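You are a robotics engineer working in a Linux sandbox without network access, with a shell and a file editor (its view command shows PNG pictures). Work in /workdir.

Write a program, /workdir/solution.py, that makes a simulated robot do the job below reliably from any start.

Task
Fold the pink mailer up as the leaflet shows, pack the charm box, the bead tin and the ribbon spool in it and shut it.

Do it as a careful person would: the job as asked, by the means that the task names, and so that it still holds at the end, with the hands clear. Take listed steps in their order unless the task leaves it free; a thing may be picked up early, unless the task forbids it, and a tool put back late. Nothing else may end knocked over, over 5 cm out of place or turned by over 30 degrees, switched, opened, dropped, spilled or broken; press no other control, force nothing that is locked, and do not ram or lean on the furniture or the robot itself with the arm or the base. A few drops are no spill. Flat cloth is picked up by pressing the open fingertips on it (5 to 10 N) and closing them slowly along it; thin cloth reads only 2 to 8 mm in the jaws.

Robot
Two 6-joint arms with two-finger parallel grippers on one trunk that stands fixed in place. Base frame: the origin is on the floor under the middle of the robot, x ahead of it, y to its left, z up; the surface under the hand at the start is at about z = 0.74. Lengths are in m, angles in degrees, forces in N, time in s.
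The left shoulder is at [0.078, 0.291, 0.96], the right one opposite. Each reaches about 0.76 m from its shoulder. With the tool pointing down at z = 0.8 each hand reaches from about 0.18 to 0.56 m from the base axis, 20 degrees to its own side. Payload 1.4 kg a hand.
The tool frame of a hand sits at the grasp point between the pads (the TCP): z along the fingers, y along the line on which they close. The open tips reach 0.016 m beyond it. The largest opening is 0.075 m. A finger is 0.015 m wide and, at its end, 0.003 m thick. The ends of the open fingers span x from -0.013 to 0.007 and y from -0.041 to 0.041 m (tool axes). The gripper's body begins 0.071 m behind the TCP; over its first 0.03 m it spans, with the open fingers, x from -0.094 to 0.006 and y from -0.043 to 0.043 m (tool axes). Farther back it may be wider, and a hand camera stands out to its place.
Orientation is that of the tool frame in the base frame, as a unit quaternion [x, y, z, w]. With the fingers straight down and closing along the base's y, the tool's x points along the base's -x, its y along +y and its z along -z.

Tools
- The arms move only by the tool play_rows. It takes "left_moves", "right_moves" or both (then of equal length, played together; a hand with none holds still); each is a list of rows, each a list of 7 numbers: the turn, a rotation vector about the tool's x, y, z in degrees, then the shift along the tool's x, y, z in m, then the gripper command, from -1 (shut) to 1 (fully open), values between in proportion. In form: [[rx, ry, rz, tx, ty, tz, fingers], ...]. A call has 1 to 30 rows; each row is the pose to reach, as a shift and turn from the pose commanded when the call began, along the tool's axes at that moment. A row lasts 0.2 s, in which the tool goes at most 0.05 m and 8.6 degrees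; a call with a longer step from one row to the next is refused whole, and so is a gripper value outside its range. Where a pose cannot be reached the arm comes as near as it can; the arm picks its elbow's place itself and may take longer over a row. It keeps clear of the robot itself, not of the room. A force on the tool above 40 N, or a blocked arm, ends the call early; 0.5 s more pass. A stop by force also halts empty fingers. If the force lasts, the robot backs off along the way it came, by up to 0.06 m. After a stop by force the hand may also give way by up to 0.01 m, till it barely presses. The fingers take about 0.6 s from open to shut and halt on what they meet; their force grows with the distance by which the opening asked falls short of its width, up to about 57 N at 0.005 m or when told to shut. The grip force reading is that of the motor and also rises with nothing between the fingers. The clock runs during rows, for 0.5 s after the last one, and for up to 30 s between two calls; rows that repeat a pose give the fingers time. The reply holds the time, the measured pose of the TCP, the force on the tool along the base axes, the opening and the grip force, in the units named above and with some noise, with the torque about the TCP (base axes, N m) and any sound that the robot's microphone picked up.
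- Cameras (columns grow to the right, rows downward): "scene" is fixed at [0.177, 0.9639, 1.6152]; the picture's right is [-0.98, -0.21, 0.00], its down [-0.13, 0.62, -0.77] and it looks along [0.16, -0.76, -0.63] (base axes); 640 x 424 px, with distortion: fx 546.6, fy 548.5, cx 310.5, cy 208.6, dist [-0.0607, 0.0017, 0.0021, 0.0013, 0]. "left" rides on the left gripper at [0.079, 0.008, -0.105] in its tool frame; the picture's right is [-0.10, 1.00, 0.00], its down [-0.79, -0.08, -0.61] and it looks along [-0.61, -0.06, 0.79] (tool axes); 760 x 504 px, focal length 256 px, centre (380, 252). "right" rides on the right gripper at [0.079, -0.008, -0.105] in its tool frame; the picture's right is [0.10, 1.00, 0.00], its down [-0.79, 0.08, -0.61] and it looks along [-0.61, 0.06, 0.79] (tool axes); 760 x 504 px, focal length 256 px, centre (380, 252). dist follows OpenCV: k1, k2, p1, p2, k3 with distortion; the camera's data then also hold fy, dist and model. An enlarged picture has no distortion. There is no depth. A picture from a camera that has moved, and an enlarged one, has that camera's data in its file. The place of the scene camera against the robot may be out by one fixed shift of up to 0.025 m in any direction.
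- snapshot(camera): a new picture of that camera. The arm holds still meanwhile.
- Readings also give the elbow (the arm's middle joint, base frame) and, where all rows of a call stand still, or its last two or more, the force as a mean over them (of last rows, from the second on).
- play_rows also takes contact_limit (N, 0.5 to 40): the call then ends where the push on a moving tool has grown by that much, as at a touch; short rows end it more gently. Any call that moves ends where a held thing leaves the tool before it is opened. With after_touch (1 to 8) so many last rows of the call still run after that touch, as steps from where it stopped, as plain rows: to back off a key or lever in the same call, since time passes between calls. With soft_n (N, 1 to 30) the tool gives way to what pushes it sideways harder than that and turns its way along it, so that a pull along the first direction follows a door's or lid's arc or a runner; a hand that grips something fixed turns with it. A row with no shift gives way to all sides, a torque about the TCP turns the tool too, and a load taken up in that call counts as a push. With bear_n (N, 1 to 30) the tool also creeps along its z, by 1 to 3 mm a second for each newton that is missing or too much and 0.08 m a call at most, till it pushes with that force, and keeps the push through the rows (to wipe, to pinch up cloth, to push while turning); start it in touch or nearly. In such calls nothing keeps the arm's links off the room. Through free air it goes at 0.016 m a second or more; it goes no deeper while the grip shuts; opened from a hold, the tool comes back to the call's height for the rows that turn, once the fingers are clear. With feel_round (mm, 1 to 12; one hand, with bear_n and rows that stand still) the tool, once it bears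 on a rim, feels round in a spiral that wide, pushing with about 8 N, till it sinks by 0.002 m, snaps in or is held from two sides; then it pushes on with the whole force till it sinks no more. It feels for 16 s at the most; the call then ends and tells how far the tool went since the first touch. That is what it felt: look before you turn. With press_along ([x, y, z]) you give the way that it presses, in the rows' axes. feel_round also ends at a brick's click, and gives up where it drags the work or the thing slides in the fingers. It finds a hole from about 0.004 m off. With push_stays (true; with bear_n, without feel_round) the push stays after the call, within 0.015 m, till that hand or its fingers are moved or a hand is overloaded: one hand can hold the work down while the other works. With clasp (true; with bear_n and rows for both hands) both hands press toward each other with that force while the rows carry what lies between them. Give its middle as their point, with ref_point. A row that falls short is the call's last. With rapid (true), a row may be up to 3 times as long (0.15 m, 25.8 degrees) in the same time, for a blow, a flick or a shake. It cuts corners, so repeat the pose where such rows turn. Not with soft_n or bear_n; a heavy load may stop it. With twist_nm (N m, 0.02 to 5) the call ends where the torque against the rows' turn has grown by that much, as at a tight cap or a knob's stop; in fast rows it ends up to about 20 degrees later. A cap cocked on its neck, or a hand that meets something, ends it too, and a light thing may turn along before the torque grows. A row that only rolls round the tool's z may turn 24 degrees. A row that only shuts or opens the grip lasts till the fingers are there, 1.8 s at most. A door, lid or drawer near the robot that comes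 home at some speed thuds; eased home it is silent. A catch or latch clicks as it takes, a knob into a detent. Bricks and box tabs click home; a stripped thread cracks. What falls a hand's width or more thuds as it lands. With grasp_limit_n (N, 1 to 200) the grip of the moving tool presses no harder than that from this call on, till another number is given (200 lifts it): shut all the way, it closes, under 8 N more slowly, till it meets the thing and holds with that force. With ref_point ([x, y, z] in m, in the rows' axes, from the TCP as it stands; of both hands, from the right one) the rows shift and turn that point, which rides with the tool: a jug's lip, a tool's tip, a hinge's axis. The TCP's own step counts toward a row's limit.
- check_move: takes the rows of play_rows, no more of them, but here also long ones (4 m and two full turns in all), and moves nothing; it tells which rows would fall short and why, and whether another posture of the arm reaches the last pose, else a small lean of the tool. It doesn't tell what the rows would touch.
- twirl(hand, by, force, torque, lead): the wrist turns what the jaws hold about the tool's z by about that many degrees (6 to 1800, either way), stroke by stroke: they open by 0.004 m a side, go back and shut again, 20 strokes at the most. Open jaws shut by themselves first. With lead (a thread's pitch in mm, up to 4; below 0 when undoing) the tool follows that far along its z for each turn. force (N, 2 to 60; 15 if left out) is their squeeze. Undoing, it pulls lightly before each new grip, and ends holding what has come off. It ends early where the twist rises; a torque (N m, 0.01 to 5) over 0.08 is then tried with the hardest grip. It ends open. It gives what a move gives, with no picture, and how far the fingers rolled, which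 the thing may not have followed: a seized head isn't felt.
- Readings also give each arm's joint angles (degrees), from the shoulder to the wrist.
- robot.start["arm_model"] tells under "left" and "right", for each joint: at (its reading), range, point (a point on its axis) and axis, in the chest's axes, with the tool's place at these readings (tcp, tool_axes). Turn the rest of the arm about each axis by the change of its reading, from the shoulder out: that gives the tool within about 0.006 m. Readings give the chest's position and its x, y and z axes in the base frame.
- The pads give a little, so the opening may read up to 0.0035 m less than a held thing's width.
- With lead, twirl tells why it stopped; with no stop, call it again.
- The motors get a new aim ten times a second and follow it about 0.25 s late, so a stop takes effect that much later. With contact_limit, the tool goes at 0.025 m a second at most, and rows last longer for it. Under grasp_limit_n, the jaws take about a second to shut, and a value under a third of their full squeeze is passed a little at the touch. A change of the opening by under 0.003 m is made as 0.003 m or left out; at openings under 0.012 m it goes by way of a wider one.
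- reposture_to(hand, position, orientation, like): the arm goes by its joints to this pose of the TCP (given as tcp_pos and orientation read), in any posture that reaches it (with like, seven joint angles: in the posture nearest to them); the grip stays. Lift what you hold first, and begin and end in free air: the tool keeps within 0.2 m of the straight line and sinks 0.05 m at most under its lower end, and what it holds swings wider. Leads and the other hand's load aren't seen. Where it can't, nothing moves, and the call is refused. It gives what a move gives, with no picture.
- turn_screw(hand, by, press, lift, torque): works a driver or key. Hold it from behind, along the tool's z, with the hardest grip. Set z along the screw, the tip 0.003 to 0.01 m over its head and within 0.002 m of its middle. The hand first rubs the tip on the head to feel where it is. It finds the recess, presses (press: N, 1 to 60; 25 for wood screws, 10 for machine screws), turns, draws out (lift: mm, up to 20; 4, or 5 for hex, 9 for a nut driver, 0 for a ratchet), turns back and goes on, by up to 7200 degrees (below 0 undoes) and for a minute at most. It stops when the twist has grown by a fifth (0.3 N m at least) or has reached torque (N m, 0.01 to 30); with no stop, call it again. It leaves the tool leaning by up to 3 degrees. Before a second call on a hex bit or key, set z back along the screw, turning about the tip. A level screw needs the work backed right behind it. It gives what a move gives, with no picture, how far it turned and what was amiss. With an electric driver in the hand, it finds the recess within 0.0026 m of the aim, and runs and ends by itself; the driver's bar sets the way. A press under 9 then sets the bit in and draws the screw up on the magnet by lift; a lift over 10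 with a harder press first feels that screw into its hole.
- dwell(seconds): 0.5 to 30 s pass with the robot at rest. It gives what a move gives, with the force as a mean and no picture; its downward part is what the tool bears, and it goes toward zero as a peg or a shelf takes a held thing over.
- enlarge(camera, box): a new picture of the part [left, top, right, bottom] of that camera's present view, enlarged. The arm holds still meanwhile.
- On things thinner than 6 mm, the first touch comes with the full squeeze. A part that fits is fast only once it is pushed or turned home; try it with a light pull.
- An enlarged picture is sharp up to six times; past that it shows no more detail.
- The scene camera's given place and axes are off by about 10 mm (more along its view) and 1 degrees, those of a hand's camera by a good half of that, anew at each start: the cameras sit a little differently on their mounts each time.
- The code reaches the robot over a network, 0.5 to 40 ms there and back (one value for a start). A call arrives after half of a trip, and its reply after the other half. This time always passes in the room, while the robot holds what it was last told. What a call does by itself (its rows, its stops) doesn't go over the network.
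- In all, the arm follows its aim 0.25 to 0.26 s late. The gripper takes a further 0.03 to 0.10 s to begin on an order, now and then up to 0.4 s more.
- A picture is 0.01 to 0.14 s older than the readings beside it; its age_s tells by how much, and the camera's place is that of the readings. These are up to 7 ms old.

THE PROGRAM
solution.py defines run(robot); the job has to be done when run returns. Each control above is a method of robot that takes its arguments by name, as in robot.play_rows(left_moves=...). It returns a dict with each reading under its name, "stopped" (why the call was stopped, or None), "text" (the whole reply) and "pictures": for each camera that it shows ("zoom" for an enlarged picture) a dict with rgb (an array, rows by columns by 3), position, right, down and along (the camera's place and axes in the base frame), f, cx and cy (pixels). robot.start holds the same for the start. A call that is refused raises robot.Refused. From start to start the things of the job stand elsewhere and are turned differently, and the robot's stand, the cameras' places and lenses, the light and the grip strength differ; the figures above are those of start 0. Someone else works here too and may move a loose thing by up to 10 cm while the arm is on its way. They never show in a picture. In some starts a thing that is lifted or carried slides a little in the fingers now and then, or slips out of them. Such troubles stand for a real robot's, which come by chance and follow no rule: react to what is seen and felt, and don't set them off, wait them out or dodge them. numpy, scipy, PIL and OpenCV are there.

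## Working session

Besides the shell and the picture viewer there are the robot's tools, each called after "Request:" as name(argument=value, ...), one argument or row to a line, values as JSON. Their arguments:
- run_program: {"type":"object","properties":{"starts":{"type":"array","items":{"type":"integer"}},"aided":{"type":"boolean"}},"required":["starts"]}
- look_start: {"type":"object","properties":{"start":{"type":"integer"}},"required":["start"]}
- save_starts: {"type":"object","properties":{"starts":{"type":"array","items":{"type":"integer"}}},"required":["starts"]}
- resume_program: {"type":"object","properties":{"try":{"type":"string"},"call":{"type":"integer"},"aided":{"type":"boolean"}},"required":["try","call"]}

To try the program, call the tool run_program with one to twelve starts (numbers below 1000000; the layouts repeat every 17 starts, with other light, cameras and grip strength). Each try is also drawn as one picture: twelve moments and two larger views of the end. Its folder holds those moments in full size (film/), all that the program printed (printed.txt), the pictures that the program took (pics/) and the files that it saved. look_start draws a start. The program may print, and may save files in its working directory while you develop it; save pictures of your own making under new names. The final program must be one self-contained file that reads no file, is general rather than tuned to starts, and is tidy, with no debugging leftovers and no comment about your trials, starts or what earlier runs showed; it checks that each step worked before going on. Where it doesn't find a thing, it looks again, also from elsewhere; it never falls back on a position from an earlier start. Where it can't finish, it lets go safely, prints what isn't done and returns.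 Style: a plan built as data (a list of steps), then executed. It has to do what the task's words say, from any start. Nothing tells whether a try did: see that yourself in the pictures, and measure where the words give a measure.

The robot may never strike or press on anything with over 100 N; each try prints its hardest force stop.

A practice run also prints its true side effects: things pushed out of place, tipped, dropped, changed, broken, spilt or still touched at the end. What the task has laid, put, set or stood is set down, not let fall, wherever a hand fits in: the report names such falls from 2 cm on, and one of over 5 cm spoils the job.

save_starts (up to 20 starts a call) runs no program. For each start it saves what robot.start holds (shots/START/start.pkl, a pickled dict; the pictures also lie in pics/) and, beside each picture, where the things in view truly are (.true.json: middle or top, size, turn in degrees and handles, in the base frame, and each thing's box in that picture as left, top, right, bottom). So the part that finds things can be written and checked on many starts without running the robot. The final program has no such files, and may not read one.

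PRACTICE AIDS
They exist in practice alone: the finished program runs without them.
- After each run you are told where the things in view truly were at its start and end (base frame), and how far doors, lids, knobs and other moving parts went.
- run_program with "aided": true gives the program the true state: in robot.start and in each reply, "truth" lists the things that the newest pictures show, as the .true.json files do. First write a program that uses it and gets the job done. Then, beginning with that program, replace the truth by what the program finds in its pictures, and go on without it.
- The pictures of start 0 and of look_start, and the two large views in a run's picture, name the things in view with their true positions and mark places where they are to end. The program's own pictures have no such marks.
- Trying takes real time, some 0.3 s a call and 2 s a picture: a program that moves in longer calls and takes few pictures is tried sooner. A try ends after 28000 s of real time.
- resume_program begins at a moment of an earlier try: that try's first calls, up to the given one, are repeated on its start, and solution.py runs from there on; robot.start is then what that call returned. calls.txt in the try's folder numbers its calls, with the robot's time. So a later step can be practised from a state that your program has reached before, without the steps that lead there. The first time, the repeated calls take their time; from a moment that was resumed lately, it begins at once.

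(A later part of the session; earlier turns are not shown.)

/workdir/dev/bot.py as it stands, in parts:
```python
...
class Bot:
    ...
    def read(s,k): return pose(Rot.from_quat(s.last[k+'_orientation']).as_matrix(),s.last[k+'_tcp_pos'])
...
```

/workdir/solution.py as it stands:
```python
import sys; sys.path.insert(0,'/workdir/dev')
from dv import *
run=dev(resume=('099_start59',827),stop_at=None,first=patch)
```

```bash
cd /workdir; export OMP_NUM_THREADS=1; python3 dev/wrap.py -w -l; cat > build.sh <<'P'
#!/bin/bash
# concatenate src/*.py into solution.py
cd /workdir
python3 - <<'Q'
import glob,ast
s='\n\n\n'.join(open(f).read().strip('\n') for f in sorted(glob.glob('src/*.py')))+'\n'
ast.parse(s); open('solution.py','w').write(s); print(len(s.split('\n')),'lines; longest',max(map(len,s.split('\n'))))
Q
P
chmod +x build.sh; ./build.sh; cat dev/tt.py | head -40; cat dev/ti.py | head -30; cat dev/dry.py
```

```text
2073 lines; longest 120
import sys; sys.path.insert(0,'/workdir/dev')
from show import *
ims=[];L=[];E=[];rng=np.random.default_rng(1); MOVE=float(os.environ.get('MOVE',0)); TOL=float(os.environ.get('TOL',4))
for f in sys.argv[1:]:
    d=load(f)
    if d['tM'] is None: continue
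    t=time.time(); M0=d['M']@pose(rot(Z,rng.uniform(-1,1)*MOVE*300),(*(rng.uniform(-1,1,2)*MOVE),0))
    M,A,q=track(d['pics'],M0,d['angles'],d['outcome'],d['locked']); E.append([*(inv(d['tM'])@M)[:2,3]*1000,*(A[n]-d['tA'].get(n,0) for n in ('front wall','back wall','lid')),q]); D=inv(d['tM'])@M
    err={n:A.get(n,0)-v for n,v in d['tA'].items() if n in A}
    bad=max(map(abs,err.values()))>TOL or np.linalg.norm(D[:2,3])>.003 or abs(heading(D))>1.2 or q<.85
    if bad or os.environ.get('ALL'): print(f.split('/')[-2][-7:],f.split('_')[-2],d['step'][:22],len(d['pics']),f'q{q:.2f} {D[0,3]*1000:.1f},{D[1,3]*1000:.1f},{heading(D):.1f}',fa(err,tol=min(TOL,4)),f'{time.time()-t:.1f}s')
    if bad:
        for p in d['pics']: ims.append(draw(p,M,A)); L.append(f.split('_')[-2])
print('mean',np.round(np.mean(E,0),2),'sd',np.round(np.std(E,0),2))
if ims: sheet(ims[:12],3,640,L)
"""item finder on recorded pictures: true score and error, best false score"""
import sys; sys.path.insert(0,'/workdir/dev')
from gl import *
from multiprocessing import Pool
def cases(r):
    S=sorted(glob.glob(f'/workdir/runs/{r}/state_*.pkl')); N=[int(f[-8:-4]) for f in S]+[9999]
    P=sorted((int(os.path.basename(p).split('_')[0]),p) for p in glob.glob(f'/workdir/runs/{r}/pics/*.png')); P=[p for n,p in P if n>0]
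    C=[int(l.split()[0]) for l in open(f'/workdir/runs/{r}/calls.txt') if 'snapshot' in l or 'enlarge' in l]
    for f,a,b in zip(S,N,N[1:]):
        s=pickle.load(open(f,'rb'))
        if not s.step.startswith('pack') or s.tries[s.step]>1: continue
        for n,p in [(n,p) for n,p in zip(C,P) if p.endswith('left.png') and a<n<=b][:2]:
            j=json.load(open(p[:-3]+'json')); j['rgb']=cv2.imread(p)[...,::-1]; pic=Picture(j); arm=s.arms['left']
            R=pic.pose@inv(arm.given_mount); q=arm.solve(R,arm.posture(R)[0])[0]; pic.pose=arm.true_pose(q)@arm.mount
            yield n,'snap',pic,s.M,s.angles,s.T,s.off_
    for f in sorted(glob.glob(f'/workdir/runs/{r}/data_*.pkl')):
        d=pickle.load(open(f,'rb'))
        if d['step'].startswith('pack') and len(d['pictures'])==1 and (d['kind']=='box' or d['step'].endswith(d['name'])): yield int(f.split('_')[-2]),d['kind'],unpack_pic(d['pictures'][0]),d['M'],d['angles'],d['T'],d['off']
def one(r):
    out=[]
    for n,kind,p,M,A,T,off in list(cases(r))[:16]:
        sh=Shape(M,A)
        for name in ITEMS:
            t=T[name]; I=off@pose(rot(Z,t['yaw']+90),np.array(t['centre'])-.0085*Z)
            P,s0=match_item(p,sh,ITEMS[name],shifted(on_table(.42,.05,0),.004*Z),.3,.0015,range(-90,90,6)); P,s=match_item(p,sh,ITEMS[name],P,.004,.0005,range(-5,6))
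            e=np.linalg.norm((P-I)[:2,3])*1000
            px=p.project(app(I,.017*Z)); vis=(px>25).all() and px[0]<735 and px[1]<215 and sh.first_hit(p.pose[:3,3],app(I,[(.02,0,.017),(-.02,0,.017),(0,.02,.017),(0,-.02,.017)]))[1].min()>0
            out.append((r,n,kind,name,s,e,vis))
    return out
if __name__=='__main__':
import sys; sys.path.insert(0,'/workdir/dev')
from dv import *
import plan,json
class Fake:
    class Refused(Exception): pass
class Dry(Job):
    n=0; rows=0
    def __init__(s,k):
        r=Fake(); r.start=pickle.load(open(f'/workdir/shots/{k}/start.pkl','rb')); Job.__init__(s,r); s.k=k; s.T={}
        for f in glob.glob(f'/workdir/shots/{k}/pics/*.true.json'):
            d=json.load(open(f)); s.T.update({t['name']:t for t in (d if isinstance(d,list) else d['things'])})
        s.items={n:pose(rot(Z,s.T[n]['yaw']+90),np.array(s.T[n]['centre'])-.0085*Z) for n in ITEMS}; s.msgs=[]; s.outcome={}
    def survey(s): s.survey0(); s.sure=True
    def survey0(s):
        m=s.T['pink mailer']; s.move({side: s.arms[side].swing([PARKED[side]]) for side in SIDES})
        s.M=on_table(*m['centre'][:2],m['yaw']+90)
        if os.environ.get('CAL'):
            F=[sorted(glob.glob(r+'/state_*.pkl'))[2] for r in sorted(glob.glob('/workdir/runs/093*'))]; o=pickle.load(open(F[(s.k+int(os.environ['CAL']))%len(F)],'rb'))
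            for k in SIDES: s.arms[k].calibrate(o.arms[k].values)
            s.M=centre_between(s.arms.values(),s.M)
        s.tray=true_tray(s.T); s.edge=app(s.M,np.c_[OUTLINE,0*OUTLINE[:,0]])[:,0].min()
        if VERB: print({k:fm(s.station(k)) for k in STATIONS},fm(s.tray))
    def demand(s,c,o):
        if 'reach' in o: Job.demand(s,c,o)
    def look(s,*a): pass
    def glance(s,*a): pass
    def estimate(s,p,o): s.angles.update(o); s.sure=True
    def spot(s,p,name,around,reach):
        P=s.items[name]; s.forget(name)
        if s.inside(P): s.stowed[name]=app(inv(s.M),P[:3,3])
        else: s.places[name]=P
        return P
    def holds(s): return s.load is not None
    def latch_side(s,side,c): s.clicks=c; Job.latch_side(s,side,c)
    def set_down(s,T,h): n=s.load[0]; Job.set_down(s,T,h); s.items[n]=pose(rot(Z,bearing(np.cross(T[:3,1],Z))),app(T,TIP)-.007*Z)
    def note_command(s,arm,part,stopped): Job.note_command(s,arm,part,stopped); arm.q=arm.wanted
    def perform(s,step):
        s.tries[step.what]+=1; s.attempt=s.tries[step.what]
        try: step.action(s); s.see(step.outcome)
        except Trouble as t: s.msgs.append(f'TROUBLE {step.what} {t} {[x.lineno for x in traceback.extract_tb(t.__traceback__)][1:3]}'); raise
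    def see(s,outcome=None):
        s.angles.update(outcome or {}); Job.see(s,outcome)
    def call(s,name,**kw):
        s.n+=1
        if name=='play_rows':
            L={k:np.array([a.command@nudge(np.r_[r[:3],np.array(r[3:6])*1000]) for r in kw[k+'_moves']]) for k,a in s.arms.items()}; s.rows+=len(L['left']); worst={}
            def note(n,d,f,lim,i):
                if d.min()<worst.get(n,(lim,))[0]: worst[n]=(d.min(),f[d.argmin()],i)
            for k in SIDES:
                if np.abs(L[k]-s.arms[k].command).max()<1e-6 and not caller().startswith('bring_lid'): continue
                M=s.M if s.M is not None else on_table(5,5,0)
                g,far,room,q=plan.gaps(k,inv(M)@L[k],s.arms[k].opening,M,s.angles)
                for i in range(len(room)):
                    note('plate'+k[0],g['plate'][i],far,.008,i); note('room'+k[0],room[i:i+1]/1000,[0],.002,i)
                    if not s.busy[k] or caller().startswith(('pack','take','set_down','bear','put_in')):
                        for n in (PANELS if not s.busy[k] else ['lid','tuck flap','left lid wing','right lid wing','left outer wall','right inner wall','left inner wall','back wall','front wall']): note(k[0]+'-'+SH.get(n,n),g[n][i],far,.008,i)
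            for i in range(len(L['left'])):
                if np.linalg.norm(L['left'][i,:3,3]-L['right'][i,:3,3])<.38:
                    g,far,_,_=plan.gaps('left',L['left'][i:i+1],s.arms['left'].opening,np.eye(4),{},('right',L['right'][i],s.arms['right'].opening),skip=PANELS); note('hands',g['other'][0],far,-.002,i)
            if worst: s.msgs.append(f'{caller()}{"" if caller()!="see" else "("+str(list(s.tries)[-1][:18])+")"} '+' '.join(f'{n}:{d*1000:.0f}@{f*1000:.0f}r{i}/{len(L["left"])}' for n,(d,f,i) in worst.items()))
        return {'text':'','stopped':None}
PLAN[0]=PLAN[0]._replace(action=Dry.survey)
import dv; dv.Picture.card; dv.in_place=lambda *a:True; dv.find_item=lambda *a:None
def one(k):
    import io,contextlib
    s=Dry(k)
    try:
        with contextlib.redirect_stdout(sys.stdout if VERB else io.StringIO()): 
            k0=0
            if os.environ.get('FROM'):
                s.survey(); s.M=s.station("pack" if "wings" in os.environ["FROM"] else "left side"); s.latched=set(SIDES); s.tries['x']=1
                while os.environ['FROM'] not in PLAN[k0].what: s.angles.update(PLAN[k0].outcome); k0+=1
                s.see()
            work_through(s,PLAN[k0:])
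    except Trouble: pass
    return k,s.msgs,s.n,s.rows,{a[:12]:b for a,b in s.tries.items() if b>1}
VERB=len(sys.argv)==2
if __name__=='__main__':
    from multiprocessing import Pool
    ks=[int(a) for a in sys.argv[1:]] or range(17)
    if VERB:
        k,m,n,r,t=one(ks[0]); print('\n'.join(m)); print(n,r,t)
    else:
        import re,collections; agg=collections.OrderedDict()
        for k,m,n,r,t in Pool(2).map(one,ks):
            for l in m:
                if l.startswith('TROUBLE'): print(k,l); continue
                w=l.split(') ') if l.startswith('see(') else l.split(' ',1)
                for it in w[1].split(): a,b=it.split(':'); agg.setdefault((w[0],a),{}); d=agg[w[0],a]; d[k]=min(d.get(k,99),int(b.split('@')[0]))
        for (a,b),d in agg.items(): print(a,b,(f'all {min(d.values())}..{max(d.values())}' if len(d)>9 else ' '.join(f'{k}:{v}' for k,v in d.items())))
```

```bash
cd /workdir; export OMP_NUM_THREADS=1; (timeout 500 python3 dev/tt.py runs/099_start59/data_*_box.pkl 2>&1 | tail -8) & (timeout 500 python3 dev/ti.py 099_start59 2>&1 | tail -8) ; wait; timeout 300 python3 dev/dry.py 3 2>&1 | tail -3 | cut -c1-200
```

```text
charm box right [0.82 0.82 0.82 0.84 0.93] n 5 false [('59', 703, 0.41, 10), ('59', 660, 0.19, 57), ('59', 706, 0.15, 185)] missed []
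bead tin right [0.94 0.95 0.97 0.99 0.99] n 5 false [('59', 703, 0.87, 6), ('59', 706, 0.64, 391), ('59', 648, 0.58, 451)] missed []
ribbon spool right [0.83 0.96 0.96 0.97 0.98] n 5 false [('59', 648, 0.08, 458), ('59', 694, 0.06, 360)] missed []
start59 0359 fold the left ears in 1 q0.98 -3.0,-1.0,-0.1 FW=4 0.1s
start59 0390 stand both walls uprig 1 q0.98 -2.8,-2.5,0.0 FW=4 0.1s
start59 0427 roll the right side wa 1 q0.99 1.6,4.1,0.1  0.1s
start59 0581 roll the left side wal 2 q0.82 -0.3,1.5,0.0  0.6s
start59 0827 fold the lid's wings i 2 q0.95 -1.1,1.4,-0.5 LLW=4 1.2s
start59 0839 tuck the flap in 1 q0.95 -0.6,3.1,-0.3 LWT=-7 LIW=8 LLW=5 0.1s
start59 0909 tuck the flap in 2 q0.99 -1.4,2.0,0.0 LWT=-14 LIW=14 LID=7 TF=11 1.0s
mean [-0.75 1.02 0.75 -0.63 1.06 0.96] sd [1.02 1.5 1.77 1.81 2.71 0.04]
put_in:168 l-RIW:7@76r2/3
set_down:179 l-LIW:7@158r1/3
674 2266 {}
```

Request:
run_program(
  starts=[102,104,106,108,110,112,113,114,115,116,117,118],
)

```text
start 102: the program ran to its end; ended at 849 s after 929 calls; force stops 0; side effects: none; picture: runs/101_start102/film.png
truly, at the start (base frame, m): pink mailer middle [0.296, -0.157, 0.741], turned -98.0 degrees; charm box middle [0.282, 0.217, 0.752], turned -81.0 degrees; pink mailer inside top [0.3, -0.157, 0.743], turned -98.0 degrees; bead tin middle [0.372, 0.225, 0.752], turned -95.0 degrees; ribbon spool middle [0.461, 0.233, 0.752], turned -70.0 degrees; pink mailer left outer wall middle [0.313, -0.033, 0.741], turned to -0.0 degrees (shut 90.0, open 0.0); pink mailer back wall middle [0.386, -0.169, 0.741], turned to -0.0 degrees (shut 90.0, open 0.0); pink mailer left back ear middle [0.4, -0.053, 0.741], turned to 0.0 degrees (shut 90.0, open 0.0); pink mailer left wall top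 middle [0.317, 0.002, 0.741], turned to 0.0 degrees (shut 90.0, open 0.0); pink mailer front wall middle [0.207, -0.145, 0.741], turned to 0.0 degrees (shut 90.0, open 0.0); pink mailer left front ear middle [0.223, -0.03, 0.741], turned to -0.0 degrees (shut 90.0, open 0.0); pink mailer left inner wall middle [0.322, 0.036, 0.741], turned to 0.0 degrees (shut 90.0, open 0.0); order tray middle [0.372, 0.225, 0.744], turned -85.0 degrees; pink mailer left lid wing middle [0.488, -0.076, 0.741], turned to 0.0 degrees (shut 90.0, open 0.0); pink mailer lid middle [0.474, -0.18, 0.741], turned to -0.0 degrees (shut 90.0, open 0.0); pink mailer right outer wall middle [0.28, -0.28, 0.741], turned to -0.0 degrees (shut 90.0, open 0.0)
truly, at the end (base frame, m): pink mailer middle [0.476, -0.086, 0.741], turned -103.0 degrees; pink mailer right wall top middle [0.457, -0.173, 0.805], turned to 80.6 degrees (shut 90.0, open 0.0); pink mailer left wall top middle [0.496, 0.002, 0.804], turned to 94.0 degrees (shut 90.0, open 0.0); pink mailer right lid wing middle [0.459, -0.166, 0.779], turned to 89.0 degrees (shut 90.0, open 0.0); pink mailer right outer wall middle [0.456, -0.177, 0.773], turned to 89.6 degrees (shut 90.0, open 0.0); pink mailer right inner wall middle [0.457, -0.17, 0.775], turned to 98.7 degrees (shut 90.0, open 0.0); pink mailer left front ear middle [0.464, 0.01, 0.772], turned to 89.5 degrees (shut 90.0, open 0.0); pink mailer left lid wing middle [0.495, -0.005, 0.779], turned to 89.0 degrees (shut 90.0, open 0.0); pink mailer left outer wall middle [0.497, 0.006, 0.773], turned to 89.6 degrees (shut 90.0, open 0.0); pink mailer right front ear middle [0.424, -0.166, 0.772], turned to 89.5 degrees (shut 90.0, open 0.0); pink mailer left inner wall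 middle [0.495, -0.001, 0.773], turned to 85.4 degrees (shut 90.0, open 0.0); pink mailer lid middle [0.477, -0.086, 0.802], turned to 91.1 degrees (shut 90.0, open 0.0); pink mailer front wall middle [0.418, -0.072, 0.773], turned to 89.2 degrees (shut 90.0, open 0.0); pink mailer tuck flap middle [0.421, -0.073, 0.772], turned to 88.5 degrees (shut 90.0, open 0.0); pink mailer back wall middle [0.533, -0.098, 0.773], turned to 91.2 degrees (shut 90.0, open 0.0); order tray middle [0.372, 0.225, 0.744], turned -85.0 degrees
truly, parts that move: pink mailer left outer wall turns from 90 (shut) to 0 (open) degrees: -0 at the start, -0 to 90.7 on the way, 89.6 at the end; pink mailer back wall turns from 90 (shut) to 0 (open) degrees: -0 at the start, -0 to 145.4 on the way, 91.2 at the end; pink mailer left back ear turns from 90 (shut) to 0 (open) degrees: 0 at the start, -21 to 171 on the way, 89.5 at the end; pink mailer left wall top turns from 90 (shut) to 0 (open) degrees: 0 at the start, 0 to 99 on the way, 94 at the end; pink mailer front wall turns from 90 (shut) to 0 (open) degrees: 0 at the start, -1 to 146.5 on the way, 89.2 at the end; pink mailer left front ear turns from 90 (shut) to 0 (open) degrees: -0 at the start, -23.5 to 172 on the way, 89.5 at the end; pink mailer left inner wall turns from 90 (shut) to 0 (open) degrees: 0 at the start, 0 to 106.9 on the way, 85.4 at the end; pink mailer left lid wing turns from 90 (shut) to 0 (open) degrees: 0 at the start, -1.7 to 91.5 on the way, 89 at the end
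The mailer is folded, packed and shut.

start 104: the program ran to its end; ended at 914 s after 1023 calls; force stops 0; side effects: none; picture: runs/101_start104/film.png
truly, at the start (base frame, m): pink mailer middle [0.325, -0.088, 0.741], turned -122.0 degrees; charm box middle [0.464, 0.179, 0.752], turned 81.0 degrees; pink mailer inside top [0.329, -0.091, 0.743], turned -122.0 degrees; bead tin middle [0.376, 0.199, 0.752], turned 67.0 degrees; ribbon spool middle [0.289, 0.22, 0.752], turned 92.0 degrees; pink mailer front wall middle [0.249, -0.041, 0.741], turned to 0.0 degrees (shut 90.0, open 0.0); pink mailer back wall middle [0.402, -0.137, 0.741], turned to -0.0 degrees (shut 90.0, open 0.0); pink mailer right outer wall middle [0.259, -0.194, 0.741], turned to -0.0 degrees (shut 90.0, open 0.0); pink mailer right front ear middle [0.188, -0.14, 0.741], turned to -0.0 degrees (shut 90.0, open 0.0); pink mailer right back ear middle [0.339, -0.234, 0.741], turned to 0.0 degrees (shut 90.0, open 0.0); pink mailer right wall top middle [0.24, -0.224, 0.741], turned to 0.0 degrees (shut 90.0, open 0.0); pink mailer left outer wall middle [0.392, 0.017, 0.741], turned to -0.0 degrees (shut 90.0, open 0.0); order tray middle [0.376, 0.199, 0.744], turned 77.0 degrees; pink mailer left front ear middle [0.311, 0.057, 0.741], turned to -0.0 degrees (shut 90.0, open 0.0); pink mailer right inner wall middle [0.222, -0.253, 0.741], turned to 0.0 degrees (shut 90.0, open 0.0); pink mailer left back ear middle [0.462, -0.037, 0.741], turned to 0.0 degrees (shut 90.0, open 0.0)
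truly, at the end (base frame, m): pink mailer middle [0.466, -0.091, 0.741], turned -99.0 degrees; pink mailer left wall top middle [0.48, -0.002, 0.804], turned to 93.8 degrees (shut 90.0, open 0.0); pink mailer right wall top middle [0.453, -0.18, 0.805], turned to 81.5 degrees (shut 90.0, open 0.0); pink mailer left lid wing middle [0.479, -0.01, 0.779], turned to 89.0 degrees (shut 90.0, open 0.0); pink mailer left front ear middle [0.447, 0.003, 0.772], turned to 89.5 degrees (shut 90.0, open 0.0); pink mailer left outer wall middle [0.48, 0.001, 0.773], turned to 89.6 degrees (shut 90.0, open 0.0); pink mailer left inner wall middle [0.479, -0.006, 0.773], turned to 85.5 degrees (shut 90.0, open 0.0); pink mailer right lid wing middle [0.454, -0.173, 0.779], turned to 89.0 degrees (shut 90.0, open 0.0); pink mailer right outer wall middle [0.452, -0.184, 0.773], turned to 89.6 degrees (shut 90.0, open 0.0); pink mailer right inner wall middle [0.453, -0.176, 0.775], turned to 97.8 degrees (shut 90.0, open 0.0); pink mailer lid middle [0.467, -0.091, 0.802], turned to 91.2 degrees (shut 90.0, open 0.0); pink mailer right front ear middle [0.42, -0.175, 0.772], turned to 89.5 degrees (shut 90.0, open 0.0); pink mailer front wall middle [0.407, -0.082, 0.773], turned to 89.2 degrees (shut 90.0, open 0.0); pink mailer tuck flap middle [0.41, -0.083, 0.772], turned to 88.4 degrees (shut 90.0, open 0.0); pink mailer back wall middle [0.524, -0.1, 0.773], turned to 91.1 degrees (shut 90.0, open 0.0); order tray middle [0.376, 0.199, 0.744], turned 77.0 degrees
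truly, parts that move: pink mailer front wall turns from 90 (shut) to 0 (open) degrees: 0 at the start, -0.4 to 146.8 on the way, 89.2 at the end; pink mailer back wall turns from 90 (shut) to 0 (open) degrees: -0 at the start, -0 to 145.5 on the way, 91.1 at the end; pink mailer right outer wall turns from 90 (shut) to 0 (open) degrees: -0 at the start, -0 to 90.7 on the way, 89.6 at the end; pink mailer right front ear turns from 90 (shut) to 0 (open) degrees: -0 at the start, -24.5 to 172 on the way, 89.5 at the end; pink mailer right back ear turns from 90 (shut) to 0 (open) degrees: 0 at the start, -21.4 to 168.5 on the way, 89.5 at the end; pink mailer right wall top turns from 90 (shut) to 0 (open) degrees: 0 at the start, 0 to 99.1 on the way, 81.5 at the end; pink mailer left outer wall turns from 90 (shut) to 0 (open) degrees: -0 at the start, -0 to 90.7 on the way, 89.6 at the end; pink mailer left front ear turns from 90 (shut) to 0 (open) degrees: -0 at the start, -24.5 to 172 on the way, 89.5 at the end
Trouble as it went to pack the charm box: stopped in row 12 (left hand): the held thing left the tool; the commanded pose is now the measured one
The mailer is folded, packed and shut.

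start 106: the program ran to its end; ended at 915 s after 965 calls; force stops 0; side effects: none; picture: runs/101_start106/film.png
truly, at the start (base frame, m): pink mailer middle [0.441, -0.286, 0.741], turned -119.0 degrees; charm box middle [0.458, 0.046, 0.752], turned -83.0 degrees; pink mailer inside top [0.444, -0.288, 0.743], turned -119.0 degrees; bead tin middle [0.548, 0.051, 0.752], turned -97.0 degrees; ribbon spool middle [0.638, 0.056, 0.752], turned -72.0 degrees; pink mailer front wall middle [0.362, -0.242, 0.741], turned to 0.0 degrees (shut 90.0, open 0.0); pink mailer right front ear middle [0.307, -0.345, 0.741], turned to -0.0 degrees (shut 90.0, open 0.0); pink mailer left front ear middle [0.419, -0.141, 0.741], turned to -0.0 degrees (shut 90.0, open 0.0); pink mailer right outer wall middle [0.381, -0.395, 0.741], turned to -0.0 degrees (shut 90.0, open 0.0); pink mailer left outer wall middle [0.501, -0.176, 0.741], turned to -0.0 degrees (shut 90.0, open 0.0); pink mailer right wall top middle [0.364, -0.426, 0.741], turned to 0.0 degrees (shut 90.0, open 0.0); pink mailer left wall top middle [0.518, -0.146, 0.741], turned to 0.0 degrees (shut 90.0, open 0.0); pink mailer back wall middle [0.52, -0.329, 0.741], turned to -0.0 degrees (shut 90.0, open 0.0); pink mailer right inner wall middle [0.348, -0.456, 0.741], turned to 0.0 degrees (shut 90.0, open 0.0); pink mailer left inner wall middle [0.534, -0.116, 0.741], turned to 0.0 degrees (shut 90.0, open 0.0); pink mailer right back ear middle [0.463, -0.431, 0.741], turned to 0.0 degrees (shut 90.0, open 0.0)
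truly, at the end (base frame, m): pink mailer middle [0.472, -0.128, 0.741], turned -104.0 degrees; pink mailer right wall top middle [0.45, -0.215, 0.805], turned to 80.7 degrees (shut 90.0, open 0.0); pink mailer left wall top middle [0.494, -0.04, 0.804], turned to 93.9 degrees (shut 90.0, open 0.0); pink mailer right lid wing middle [0.452, -0.208, 0.779], turned to 89.0 degrees (shut 90.0, open 0.0); pink mailer right outer wall middle [0.449, -0.218, 0.773], turned to 89.6 degrees (shut 90.0, open 0.0); pink mailer left front ear middle [0.462, -0.032, 0.772], turned to 89.5 degrees (shut 90.0, open 0.0); pink mailer right inner wall middle [0.451, -0.212, 0.775], turned to 98.6 degrees (shut 90.0, open 0.0); pink mailer left lid wing middle [0.493, -0.048, 0.779], turned to 89.0 degrees (shut 90.0, open 0.0); pink mailer left outer wall middle [0.495, -0.037, 0.773], turned to 89.6 degrees (shut 90.0, open 0.0); pink mailer left inner wall middle [0.493, -0.044, 0.773], turned to 85.4 degrees (shut 90.0, open 0.0); pink mailer lid middle [0.472, -0.128, 0.802], turned to 91.1 degrees (shut 90.0, open 0.0); pink mailer front wall middle [0.414, -0.113, 0.773], turned to 89.2 degrees (shut 90.0, open 0.0); pink mailer tuck flap middle [0.417, -0.114, 0.772], turned to 88.5 degrees (shut 90.0, open 0.0); order tray middle [0.548, 0.051, 0.744], turned -87.0 degrees; pink mailer back wall middle [0.529, -0.142, 0.773], turned to 91.2 degrees (shut 90.0, open 0.0)
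truly, parts that move: pink mailer front wall turns from 90 (shut) to 0 (open) degrees: 0 at the start, -1.1 to 145.7 on the way, 89.2 at the end; pink mailer right front ear turns from 90 (shut) to 0 (open) degrees: -0 at the start, -21.5 to 172 on the way, 89.5 at the end; pink mailer left front ear turns from 90 (shut) to 0 (open) degrees: -0 at the start, -21.5 to 172 on the way, 89.5 at the end; pink mailer right outer wall turns from 90 (shut) to 0 (open) degrees: -0 at the start, -0 to 90.7 on the way, 89.6 at the end; pink mailer left outer wall turns from 90 (shut) to 0 (open) degrees: -0 at the start, -0 to 90.7 on the way, 89.6 at the end; pink mailer right wall top turns from 90 (shut) to 0 (open) degrees: 0 at the start, -0.1 to 99 on the way, 80.7 at the end; pink mailer left wall top turns from 90 (shut) to 0 (open) degrees: 0 at the start, 0 to 98.9 on the way, 93.9 at the end; pink mailer back wall turns from 90 (shut) to 0 (open) degrees: -0 at the start, -0 to 144.3 on the way, 91.2 at the end
Trouble as it went to fold the front wall up: the right hand has missed the front wall
The mailer is folded, packed and shut.

start 108: the program ran to its end; ended at 853 s after 922 calls; force stops 0; side effects: none; picture: runs/101_start108/film.png
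truly, at the start (base frame, m): pink mailer middle [0.297, -0.156, 0.741], turned -97.0 degrees; charm box middle [0.25, 0.22, 0.752], turned -92.0 degrees; pink mailer inside top [0.301, -0.157, 0.743], turned -97.0 degrees; bead tin middle [0.34, 0.211, 0.752], turned -106.0 degrees; ribbon spool middle [0.43, 0.202, 0.752], turned -81.0 degrees; pink mailer left outer wall middle [0.312, -0.032, 0.741], turned to -0.0 degrees (shut 90.0, open 0.0); pink mailer left back ear middle [0.4, -0.052, 0.741], turned to 0.0 degrees (shut 90.0, open 0.0); pink mailer left wall top middle [0.316, 0.002, 0.741], turned to 0.0 degrees (shut 90.0, open 0.0); pink mailer back wall middle [0.387, -0.167, 0.741], turned to -0.0 degrees (shut 90.0, open 0.0); pink mailer left front ear middle [0.222, -0.03, 0.741], turned to -0.0 degrees (shut 90.0, open 0.0); pink mailer left inner wall middle [0.32, 0.036, 0.741], turned to 0.0 degrees (shut 90.0, open 0.0); pink mailer front wall middle [0.207, -0.145, 0.741], turned to 0.0 degrees (shut 90.0, open 0.0); pink mailer left lid wing middle [0.488, -0.074, 0.741], turned to 0.0 degrees (shut 90.0, open 0.0); order tray middle [0.34, 0.211, 0.744], turned -96.0 degrees; pink mailer lid middle [0.475, -0.178, 0.741], turned to -0.0 degrees (shut 90.0, open 0.0); pink mailer right outer wall middle [0.282, -0.28, 0.741], turned to -0.0 degrees (shut 90.0, open 0.0)
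truly, at the end (base frame, m): pink mailer middle [0.465, -0.084, 0.742], turned -102.0 degrees; bead tin middle [0.467, -0.079, 0.752], turned 156.0 degrees; ribbon spool middle [0.454, -0.129, 0.752], turned -179.0 degrees; pink mailer left wall top middle [0.484, 0.004, 0.804], turned to 94.8 degrees (shut 90.0, open 0.0); pink mailer right wall top middle [0.447, -0.173, 0.805], turned to 82.2 degrees (shut 90.0, open 0.0); pink mailer left lid wing middle [0.483, -0.003, 0.779], turned to 88.1 degrees (shut 90.0, open 0.0); pink mailer left front ear middle [0.452, 0.011, 0.772], turned to 89.5 degrees (shut 90.0, open 0.0); pink mailer left outer wall middle [0.485, 0.007, 0.773], turned to 89.6 degrees (shut 90.0, open 0.0); pink mailer left inner wall middle [0.483, 0.001, 0.773], turned to 85.3 degrees (shut 90.0, open 0.0); pink mailer right lid wing middle [0.449, -0.165, 0.779], turned to 89.0 degrees (shut 90.0, open 0.0); pink mailer right outer wall middle [0.446, -0.176, 0.773], turned to 89.6 degrees (shut 90.0, open 0.0); pink mailer right inner wall middle [0.447, -0.169, 0.774], turned to 97.1 degrees (shut 90.0, open 0.0); pink mailer right front ear middle [0.414, -0.166, 0.772], turned to 89.5 degrees (shut 90.0, open 0.0); pink mailer lid middle [0.466, -0.084, 0.802], turned to 91.2 degrees (shut 90.0, open 0.0); pink mailer front wall middle [0.407, -0.072, 0.773], turned to 89.2 degrees (shut 90.0, open 0.0); pink mailer tuck flap middle [0.41, -0.073, 0.772], turned to 88.4 degrees (shut 90.0, open 0.0)
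truly, parts that move: pink mailer left outer wall turns from 90 (shut) to 0 (open) degrees: -0 at the start, -0 to 90.7 on the way, 89.6 at the end; pink mailer left back ear turns from 90 (shut) to 0 (open) degrees: 0 at the start, -26.3 to 168.5 on the way, 89.5 at the end; pink mailer left wall top turns from 90 (shut) to 0 (open) degrees: 0 at the start, 0 to 99 on the way, 94.8 at the end; pink mailer back wall turns from 90 (shut) to 0 (open) degrees: -0 at the start, -0 to 147.3 on the way, 91.1 at the end; pink mailer left front ear turns from 90 (shut) to 0 (open) degrees: -0 at the start, -23.4 to 170.7 on the way, 89.5 at the end; pink mailer left inner wall turns from 90 (shut) to 0 (open) degrees: 0 at the start, 0 to 107.6 on the way, 85.3 at the end; pink mailer front wall turns from 90 (shut) to 0 (open) degrees: 0 at the start, -0.7 to 146.4 on the way, 89.2 at the end; pink mailer left lid wing turns from 90 (shut) to 0 (open) degrees: 0 at the start, -0.7 to 93.1 on the way, 88.1 at the end
The mailer is folded, packed and shut.

start 110: the program ran to its end; ended at 900 s after 968 calls; force stops 0; side effects: none; picture: runs/101_start110/film.png
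truly, at the start (base frame, m): pink mailer middle [0.428, -0.105, 0.741], turned -65.0 degrees; charm box middle [0.355, 0.252, 0.752], turned -90.0 degrees; pink mailer inside top [0.432, -0.104, 0.743], turned -65.0 degrees; bead tin middle [0.445, 0.246, 0.752], turned -104.0 degrees; ribbon spool middle [0.535, 0.239, 0.752], turned -79.0 degrees; pink mailer left front ear middle [0.298, -0.038, 0.741], turned to -0.0 degrees (shut 90.0, open 0.0); pink mailer left outer wall middle [0.375, 0.008, 0.741], turned to -0.0 degrees (shut 90.0, open 0.0); pink mailer front wall middle [0.347, -0.144, 0.741], turned to 0.0 degrees (shut 90.0, open 0.0); pink mailer left wall top middle [0.36, 0.039, 0.741], turned to 0.0 degrees (shut 90.0, open 0.0); pink mailer left inner wall middle [0.346, 0.07, 0.741], turned to 0.0 degrees (shut 90.0, open 0.0); pink mailer left back ear middle [0.46, 0.038, 0.741], turned to 0.0 degrees (shut 90.0, open 0.0); pink mailer right front ear middle [0.397, -0.248, 0.741], turned to -0.0 degrees (shut 90.0, open 0.0); pink mailer back wall middle [0.51, -0.067, 0.741], turned to -0.0 degrees (shut 90.0, open 0.0); pink mailer right outer wall middle [0.482, -0.218, 0.741], turned to -0.0 degrees (shut 90.0, open 0.0); pink mailer left lid wing middle [0.547, 0.067, 0.741], turned to 0.0 degrees (shut 90.0, open 0.0); pink mailer right wall top middle [0.497, -0.25, 0.741], turned to 0.0 degrees (shut 90.0, open 0.0)
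truly, at the end (base frame, m): pink mailer middle [0.46, -0.082, 0.742], turned -101.0 degrees; bead tin middle [0.463, -0.075, 0.752], turned 157.0 degrees; pink mailer right wall top middle [0.443, -0.171, 0.805], turned to 81.1 degrees (shut 90.0, open 0.0); pink mailer left wall top middle [0.476, 0.007, 0.804], turned to 94.9 degrees (shut 90.0, open 0.0); pink mailer right lid wing middle [0.445, -0.163, 0.779], turned to 89.0 degrees (shut 90.0, open 0.0); pink mailer right outer wall middle [0.442, -0.174, 0.773], turned to 89.6 degrees (shut 90.0, open 0.0); pink mailer right inner wall middle [0.444, -0.167, 0.775], turned to 98.2 degrees (shut 90.0, open 0.0); pink mailer right front ear middle [0.411, -0.164, 0.772], turned to 89.5 degrees (shut 90.0, open 0.0); pink mailer left front ear middle [0.443, 0.013, 0.772], turned to 89.5 degrees (shut 90.0, open 0.0); pink mailer left lid wing middle [0.475, -0.001, 0.779], turned to 88.0 degrees (shut 90.0, open 0.0); pink mailer left outer wall middle [0.477, 0.01, 0.773], turned to 89.6 degrees (shut 90.0, open 0.0); pink mailer left inner wall middle [0.475, 0.004, 0.773], turned to 85.4 degrees (shut 90.0, open 0.0); pink mailer lid middle [0.46, -0.082, 0.802], turned to 91.1 degrees (shut 90.0, open 0.0); pink mailer back wall middle [0.517, -0.092, 0.773], turned to 91.2 degrees (shut 90.0, open 0.0); pink mailer front wall middle [0.401, -0.071, 0.773], turned to 89.2 degrees (shut 90.0, open 0.0); pink mailer tuck flap middle [0.404, -0.072, 0.772], turned to 88.5 degrees (shut 90.0, open 0.0)
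truly, parts that move: pink mailer left front ear turns from 90 (shut) to 0 (open) degrees: -0 at the start, -23.8 to 169.7 on the way, 89.5 at the end; pink mailer left outer wall turns from 90 (shut) to 0 (open) degrees: -0 at the start, -0 to 90.7 on the way, 89.6 at the end; pink mailer front wall turns from 90 (shut) to 0 (open) degrees: 0 at the start, -0.5 to 146.5 on the way, 89.2 at the end; pink mailer left wall top turns from 90 (shut) to 0 (open) degrees: 0 at the start, 0 to 99 on the way, 94.9 at the end; pink mailer left inner wall turns from 90 (shut) to 0 (open) degrees: 0 at the start, 0 to 110.7 on the way, 85.4 at the end; pink mailer left back ear turns from 90 (shut) to 0 (open) degrees: 0 at the start, -22.1 to 171.7 on the way, 89.5 at the end; pink mailer right front ear turns from 90 (shut) to 0 (open) degrees: -0 at the start, -23.8 to 172 on the way, 89.5 at the end; pink mailer back wall turns from 90 (shut) to 0 (open) degrees: -0 at the start, -0 to 145.8 on the way, 91.2 at the end
The mailer is folded, packed and shut.

start 112: the program ran to its end; ended at 891 s after 955 calls; force stops 0; side effects: none; picture: runs/101_start112/film.png
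truly, at the start (base frame, m): pink mailer middle [0.352, -0.097, 0.741], turned -107.0 degrees; charm box middle [0.452, 0.19, 0.752], turned 87.0 degrees; pink mailer inside top [0.356, -0.098, 0.743], turned -107.0 degrees; bead tin middle [0.363, 0.201, 0.752], turned 73.0 degrees; ribbon spool middle [0.274, 0.213, 0.752], turned 98.0 degrees; pink mailer front wall middle [0.266, -0.071, 0.741], turned to 0.0 degrees (shut 90.0, open 0.0); pink mailer left front ear middle [0.3, 0.04, 0.741], turned to -0.0 degrees (shut 90.0, open 0.0); pink mailer right front ear middle [0.234, -0.183, 0.741], turned to -0.0 degrees (shut 90.0, open 0.0); order tray middle [0.363, 0.201, 0.744], turned 83.0 degrees; pink mailer left outer wall middle [0.388, 0.023, 0.741], turned to -0.0 degrees (shut 90.0, open 0.0); pink mailer right outer wall middle [0.317, -0.216, 0.741], turned to -0.0 degrees (shut 90.0, open 0.0); pink mailer left inner wall middle [0.408, 0.089, 0.741], turned to 0.0 degrees (shut 90.0, open 0.0); pink mailer left wall top middle [0.398, 0.056, 0.741], turned to 0.0 degrees (shut 90.0, open 0.0); pink mailer back wall middle [0.439, -0.123, 0.741], turned to -0.0 degrees (shut 90.0, open 0.0); pink mailer right wall top middle [0.307, -0.25, 0.741], turned to 0.0 degrees (shut 90.0, open 0.0); pink mailer left back ear middle [0.471, -0.011, 0.741], turned to 0.0 degrees (shut 90.0, open 0.0)
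truly, at the end (base frame, m): pink mailer middle [0.477, -0.084, 0.741], turned -100.0 degrees; pink mailer right wall top middle [0.461, -0.173, 0.805], turned to 81.7 degrees (shut 90.0, open 0.0); pink mailer left wall top middle [0.493, 0.004, 0.804], turned to 93.9 degrees (shut 90.0, open 0.0); pink mailer right lid wing middle [0.463, -0.166, 0.779], turned to 89.0 degrees (shut 90.0, open 0.0); pink mailer right outer wall middle [0.461, -0.176, 0.773], turned to 89.6 degrees (shut 90.0, open 0.0); pink mailer right inner wall middle [0.462, -0.169, 0.774], turned to 97.6 degrees (shut 90.0, open 0.0); pink mailer left lid wing middle [0.492, -0.003, 0.779], turned to 89.0 degrees (shut 90.0, open 0.0); pink mailer right front ear middle [0.429, -0.167, 0.772], turned to 89.5 degrees (shut 90.0, open 0.0); pink mailer left outer wall middle [0.494, 0.008, 0.773], turned to 89.6 degrees (shut 90.0, open 0.0); pink mailer left front ear middle [0.46, 0.01, 0.772], turned to 89.5 degrees (shut 90.0, open 0.0); pink mailer left inner wall middle [0.492, 0.001, 0.773], turned to 85.5 degrees (shut 90.0, open 0.0); pink mailer lid middle [0.478, -0.084, 0.802], turned to 91.1 degrees (shut 90.0, open 0.0); pink mailer front wall middle [0.419, -0.074, 0.773], turned to 89.2 degrees (shut 90.0, open 0.0); pink mailer tuck flap middle [0.422, -0.075, 0.772], turned to 88.5 degrees (shut 90.0, open 0.0); pink mailer back wall middle [0.535, -0.095, 0.773], turned to 91.2 degrees (shut 90.0, open 0.0); order tray middle [0.363, 0.201, 0.744], turned 83.0 degrees
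truly, parts that move: pink mailer front wall turns from 90 (shut) to 0 (open) degrees: 0 at the start, 0 to 146.8 on the way, 89.2 at the end; pink mailer left front ear turns from 90 (shut) to 0 (open) degrees: -0 at the start, -24.4 to 167.8 on the way, 89.5 at the end; pink mailer right front ear turns from 90 (shut) to 0 (open) degrees: -0 at the start, -24.4 to 172 on the way, 89.5 at the end; pink mailer left outer wall turns from 90 (shut) to 0 (open) degrees: -0 at the start, -0 to 90.6 on the way, 89.6 at the end; pink mailer right outer wall turns from 90 (shut) to 0 (open) degrees: -0 at the start, -0 to 90.7 on the way, 89.6 at the end; pink mailer left inner wall turns from 90 (shut) to 0 (open) degrees: 0 at the start, 0 to 109.6 on the way, 85.5 at the end; pink mailer left wall top turns from 90 (shut) to 0 (open) degrees: 0 at the start, 0 to 99 on the way, 93.9 at the end; pink mailer back wall turns from 90 (shut) to 0 (open) degrees: -0 at the start, -0 to 143.8 on the way, 91.2 at the end
The mailer is folded, packed and shut.

start 113: the program ran to its end; ended at 1086 s after 1213 calls; force stops 0; side effects: none; picture: runs/101_start113/film.png
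truly, at the start (base frame, m): pink mailer middle [0.421, -0.143, 0.741], turned -74.0 degrees; charm box middle [0.376, 0.173, 0.752], turned -98.0 degrees; pink mailer inside top [0.424, -0.142, 0.743], turned -74.0 degrees; bead tin middle [0.464, 0.154, 0.752], turned -112.0 degrees; ribbon spool middle [0.552, 0.136, 0.752], turned -87.0 degrees; pink mailer front wall middle [0.334, -0.168, 0.741], turned to 0.0 degrees (shut 90.0, open 0.0); pink mailer left front ear middle [0.304, -0.055, 0.741], turned to -0.0 degrees (shut 90.0, open 0.0); pink mailer left outer wall middle [0.387, -0.023, 0.741], turned to -0.0 degrees (shut 90.0, open 0.0); pink mailer right front ear middle [0.366, -0.279, 0.741], turned to -0.0 degrees (shut 90.0, open 0.0); pink mailer left wall top middle [0.378, 0.011, 0.741], turned to 0.0 degrees (shut 90.0, open 0.0); pink mailer left inner wall middle [0.368, 0.044, 0.741], turned to 0.0 degrees (shut 90.0, open 0.0); pink mailer right outer wall middle [0.454, -0.264, 0.741], turned to -0.0 degrees (shut 90.0, open 0.0); pink mailer back wall middle [0.508, -0.119, 0.741], turned to -0.0 degrees (shut 90.0, open 0.0); pink mailer left back ear middle [0.475, -0.008, 0.741], turned to 0.0 degrees (shut 90.0, open 0.0); pink mailer right wall top middle [0.464, -0.297, 0.741], turned to 0.0 degrees (shut 90.0, open 0.0); pink mailer right back ear middle [0.538, -0.231, 0.741], turned to 0.0 degrees (shut 90.0, open 0.0)
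truly, at the end (base frame, m): pink mailer middle [0.48, -0.091, 0.741], turned -101.0 degrees; pink mailer left wall top middle [0.497, -0.002, 0.804], turned to 94.4 degrees (shut 90.0, open 0.0); pink mailer right wall top middle [0.463, -0.179, 0.805], turned to 80.9 degrees (shut 90.0, open 0.0); pink mailer left lid wing middle [0.496, -0.01, 0.779], turned to 89.0 degrees (shut 90.0, open 0.0); pink mailer left front ear middle [0.464, 0.004, 0.772], turned to 89.6 degrees (shut 90.0, open 0.0); pink mailer left outer wall middle [0.497, 0.001, 0.773], turned to 89.6 degrees (shut 90.0, open 0.0); pink mailer left inner wall middle [0.496, -0.006, 0.773], turned to 85.0 degrees (shut 90.0, open 0.0); pink mailer right lid wing middle [0.465, -0.172, 0.779], turned to 89.0 degrees (shut 90.0, open 0.0); pink mailer right outer wall middle [0.463, -0.182, 0.773], turned to 89.6 degrees (shut 90.0, open 0.0); pink mailer right inner wall middle [0.464, -0.175, 0.775], turned to 98.4 degrees (shut 90.0, open 0.0); pink mailer right front ear middle [0.431, -0.173, 0.772], turned to 89.5 degrees (shut 90.0, open 0.0); pink mailer lid middle [0.48, -0.091, 0.802], turned to 91.2 degrees (shut 90.0, open 0.0); order tray middle [0.464, 0.155, 0.744], turned -102.0 degrees; pink mailer front wall middle [0.422, -0.08, 0.773], turned to 89.3 degrees (shut 90.0, open 0.0); pink mailer tuck flap middle [0.425, -0.08, 0.772], turned to 88.4 degrees (shut 90.0, open 0.0); pink mailer back wall middle [0.537, -0.101, 0.773], turned to 91.1 degrees (shut 90.0, open 0.0)
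truly, parts that move: pink mailer front wall turns from 90 (shut) to 0 (open) degrees: 0 at the start, -0.7 to 146.7 on the way, 89.3 at the end; pink mailer left front ear turns from 90 (shut) to 0 (open) degrees: -0 at the start, -24.1 to 172 on the way, 89.6 at the end; pink mailer left outer wall turns from 90 (shut) to 0 (open) degrees: -0 at the start, -0 to 90.7 on the way, 89.6 at the end; pink mailer right front ear turns from 90 (shut) to 0 (open) degrees: -0 at the start, -24.1 to 172 on the way, 89.5 at the end; pink mailer left wall top turns from 90 (shut) to 0 (open) degrees: 0 at the start, -0.1 to 98.8 on the way, 94.4 at the end; pink mailer left inner wall turns from 90 (shut) to 0 (open) degrees: 0 at the start, 0 to 106.9 on the way, 85 at the end; pink mailer right outer wall turns from 90 (shut) to 0 (open) degrees: -0 at the start, -0 to 90.7 on the way, 89.6 at the end; pink mailer back wall turns from 90 (shut) to 0 (open) degrees: -0 at the start, -0 to 145 on the way, 91.1 at the end
The mailer is folded, packed and shut.

start 114: the program ran to its end; ended at 880 s after 933 calls; force stops 0; side effects: none; picture: runs/101_start114/film.png
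truly, at the start (base frame, m): pink mailer middle [0.434, -0.154, 0.741], turned -120.0 degrees; charm box middle [0.369, 0.165, 0.752], turned -85.0 degrees; pink mailer inside top [0.438, -0.156, 0.743], turned -120.0 degrees; bead tin middle [0.459, 0.166, 0.752], turned -99.0 degrees; ribbon spool middle [0.549, 0.167, 0.752], turned -74.0 degrees; pink mailer front wall middle [0.356, -0.109, 0.741], turned to 0.0 degrees (shut 90.0, open 0.0); pink mailer right front ear middle [0.299, -0.211, 0.741], turned to -0.0 degrees (shut 90.0, open 0.0); pink mailer left front ear middle [0.415, -0.009, 0.741], turned to -0.0 degrees (shut 90.0, open 0.0); pink mailer right outer wall middle [0.372, -0.263, 0.741], turned to -0.0 degrees (shut 90.0, open 0.0); pink mailer right wall top middle [0.355, -0.293, 0.741], turned to 0.0 degrees (shut 90.0, open 0.0); pink mailer left outer wall middle [0.497, -0.046, 0.741], turned to -0.0 degrees (shut 90.0, open 0.0); pink mailer right inner wall middle [0.338, -0.323, 0.741], turned to 0.0 degrees (shut 90.0, open 0.0); pink mailer back wall middle [0.513, -0.199, 0.741], turned to -0.0 degrees (shut 90.0, open 0.0); pink mailer left wall top middle [0.514, -0.015, 0.741], turned to 0.0 degrees (shut 90.0, open 0.0); pink mailer right back ear middle [0.454, -0.299, 0.741], turned to 0.0 degrees (shut 90.0, open 0.0); pink mailer left inner wall middle [0.531, 0.014, 0.741], turned to 0.0 degrees (shut 90.0, open 0.0)
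truly, at the end (base frame, m): pink mailer middle [0.465, -0.098, 0.742], turned -103.0 degrees; pink mailer right wall top middle [0.444, -0.186, 0.805], turned to 81.2 degrees (shut 90.0, open 0.0); pink mailer left wall top middle [0.486, -0.01, 0.804], turned to 94.9 degrees (shut 90.0, open 0.0); pink mailer right lid wing middle [0.447, -0.178, 0.779], turned to 89.0 degrees (shut 90.0, open 0.0); pink mailer right outer wall middle [0.443, -0.189, 0.773], turned to 89.6 degrees (shut 90.0, open 0.0); pink mailer right inner wall middle [0.445, -0.182, 0.775], turned to 98.1 degrees (shut 90.0, open 0.0); pink mailer left front ear middle [0.454, -0.003, 0.772], turned to 89.5 degrees (shut 90.0, open 0.0); pink mailer left lid wing middle [0.485, -0.018, 0.779], turned to 88.1 degrees (shut 90.0, open 0.0); pink mailer left outer wall middle [0.487, -0.007, 0.773], turned to 89.6 degrees (shut 90.0, open 0.0); pink mailer lid middle [0.466, -0.098, 0.802], turned to 91.1 degrees (shut 90.0, open 0.0); pink mailer left inner wall middle [0.485, -0.014, 0.773], turned to 85.4 degrees (shut 90.0, open 0.0); pink mailer back wall middle [0.522, -0.112, 0.773], turned to 91.2 degrees (shut 90.0, open 0.0); pink mailer front wall middle [0.407, -0.084, 0.773], turned to 89.2 degrees (shut 90.0, open 0.0); order tray middle [0.459, 0.166, 0.744], turned -89.0 degrees; pink mailer tuck flap middle [0.41, -0.085, 0.772], turned to 88.5 degrees (shut 90.0, open 0.0); heart block middle [0.56, -0.585, 0.756], turned -82.0 degrees
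truly, parts that move: pink mailer front wall turns from 90 (shut) to 0 (open) degrees: 0 at the start, -0.7 to 146.5 on the way, 89.2 at the end; pink mailer right front ear turns from 90 (shut) to 0 (open) degrees: -0 at the start, -23.7 to 172 on the way, 89.5 at the end; pink mailer left front ear turns from 90 (shut) to 0 (open) degrees: -0 at the start, -23.7 to 172 on the way, 89.5 at the end; pink mailer right outer wall turns from 90 (shut) to 0 (open) degrees: -0 at the start, -0 to 90.7 on the way, 89.6 at the end; pink mailer right wall top turns from 90 (shut) to 0 (open) degrees: 0 at the start, 0 to 98.9 on the way, 81.2 at the end; pink mailer left outer wall turns from 90 (shut) to 0 (open) degrees: -0 at the start, -0 to 90.7 on the way, 89.6 at the end; pink mailer right inner wall turns from 90 (shut) to 0 (open) degrees: 0 at the start, 0 to 109.2 on the way, 98.1 at the end; pink mailer back wall turns from 90 (shut) to 0 (open) degrees: -0 at the start, -0 to 145.6 on the way, 91.2 at the end
The mailer is folded, packed and shut.

start 115: the program ran to its end; ended at 842 s after 923 calls; force stops 0; side effects: none; picture: runs/101_start115/film.png
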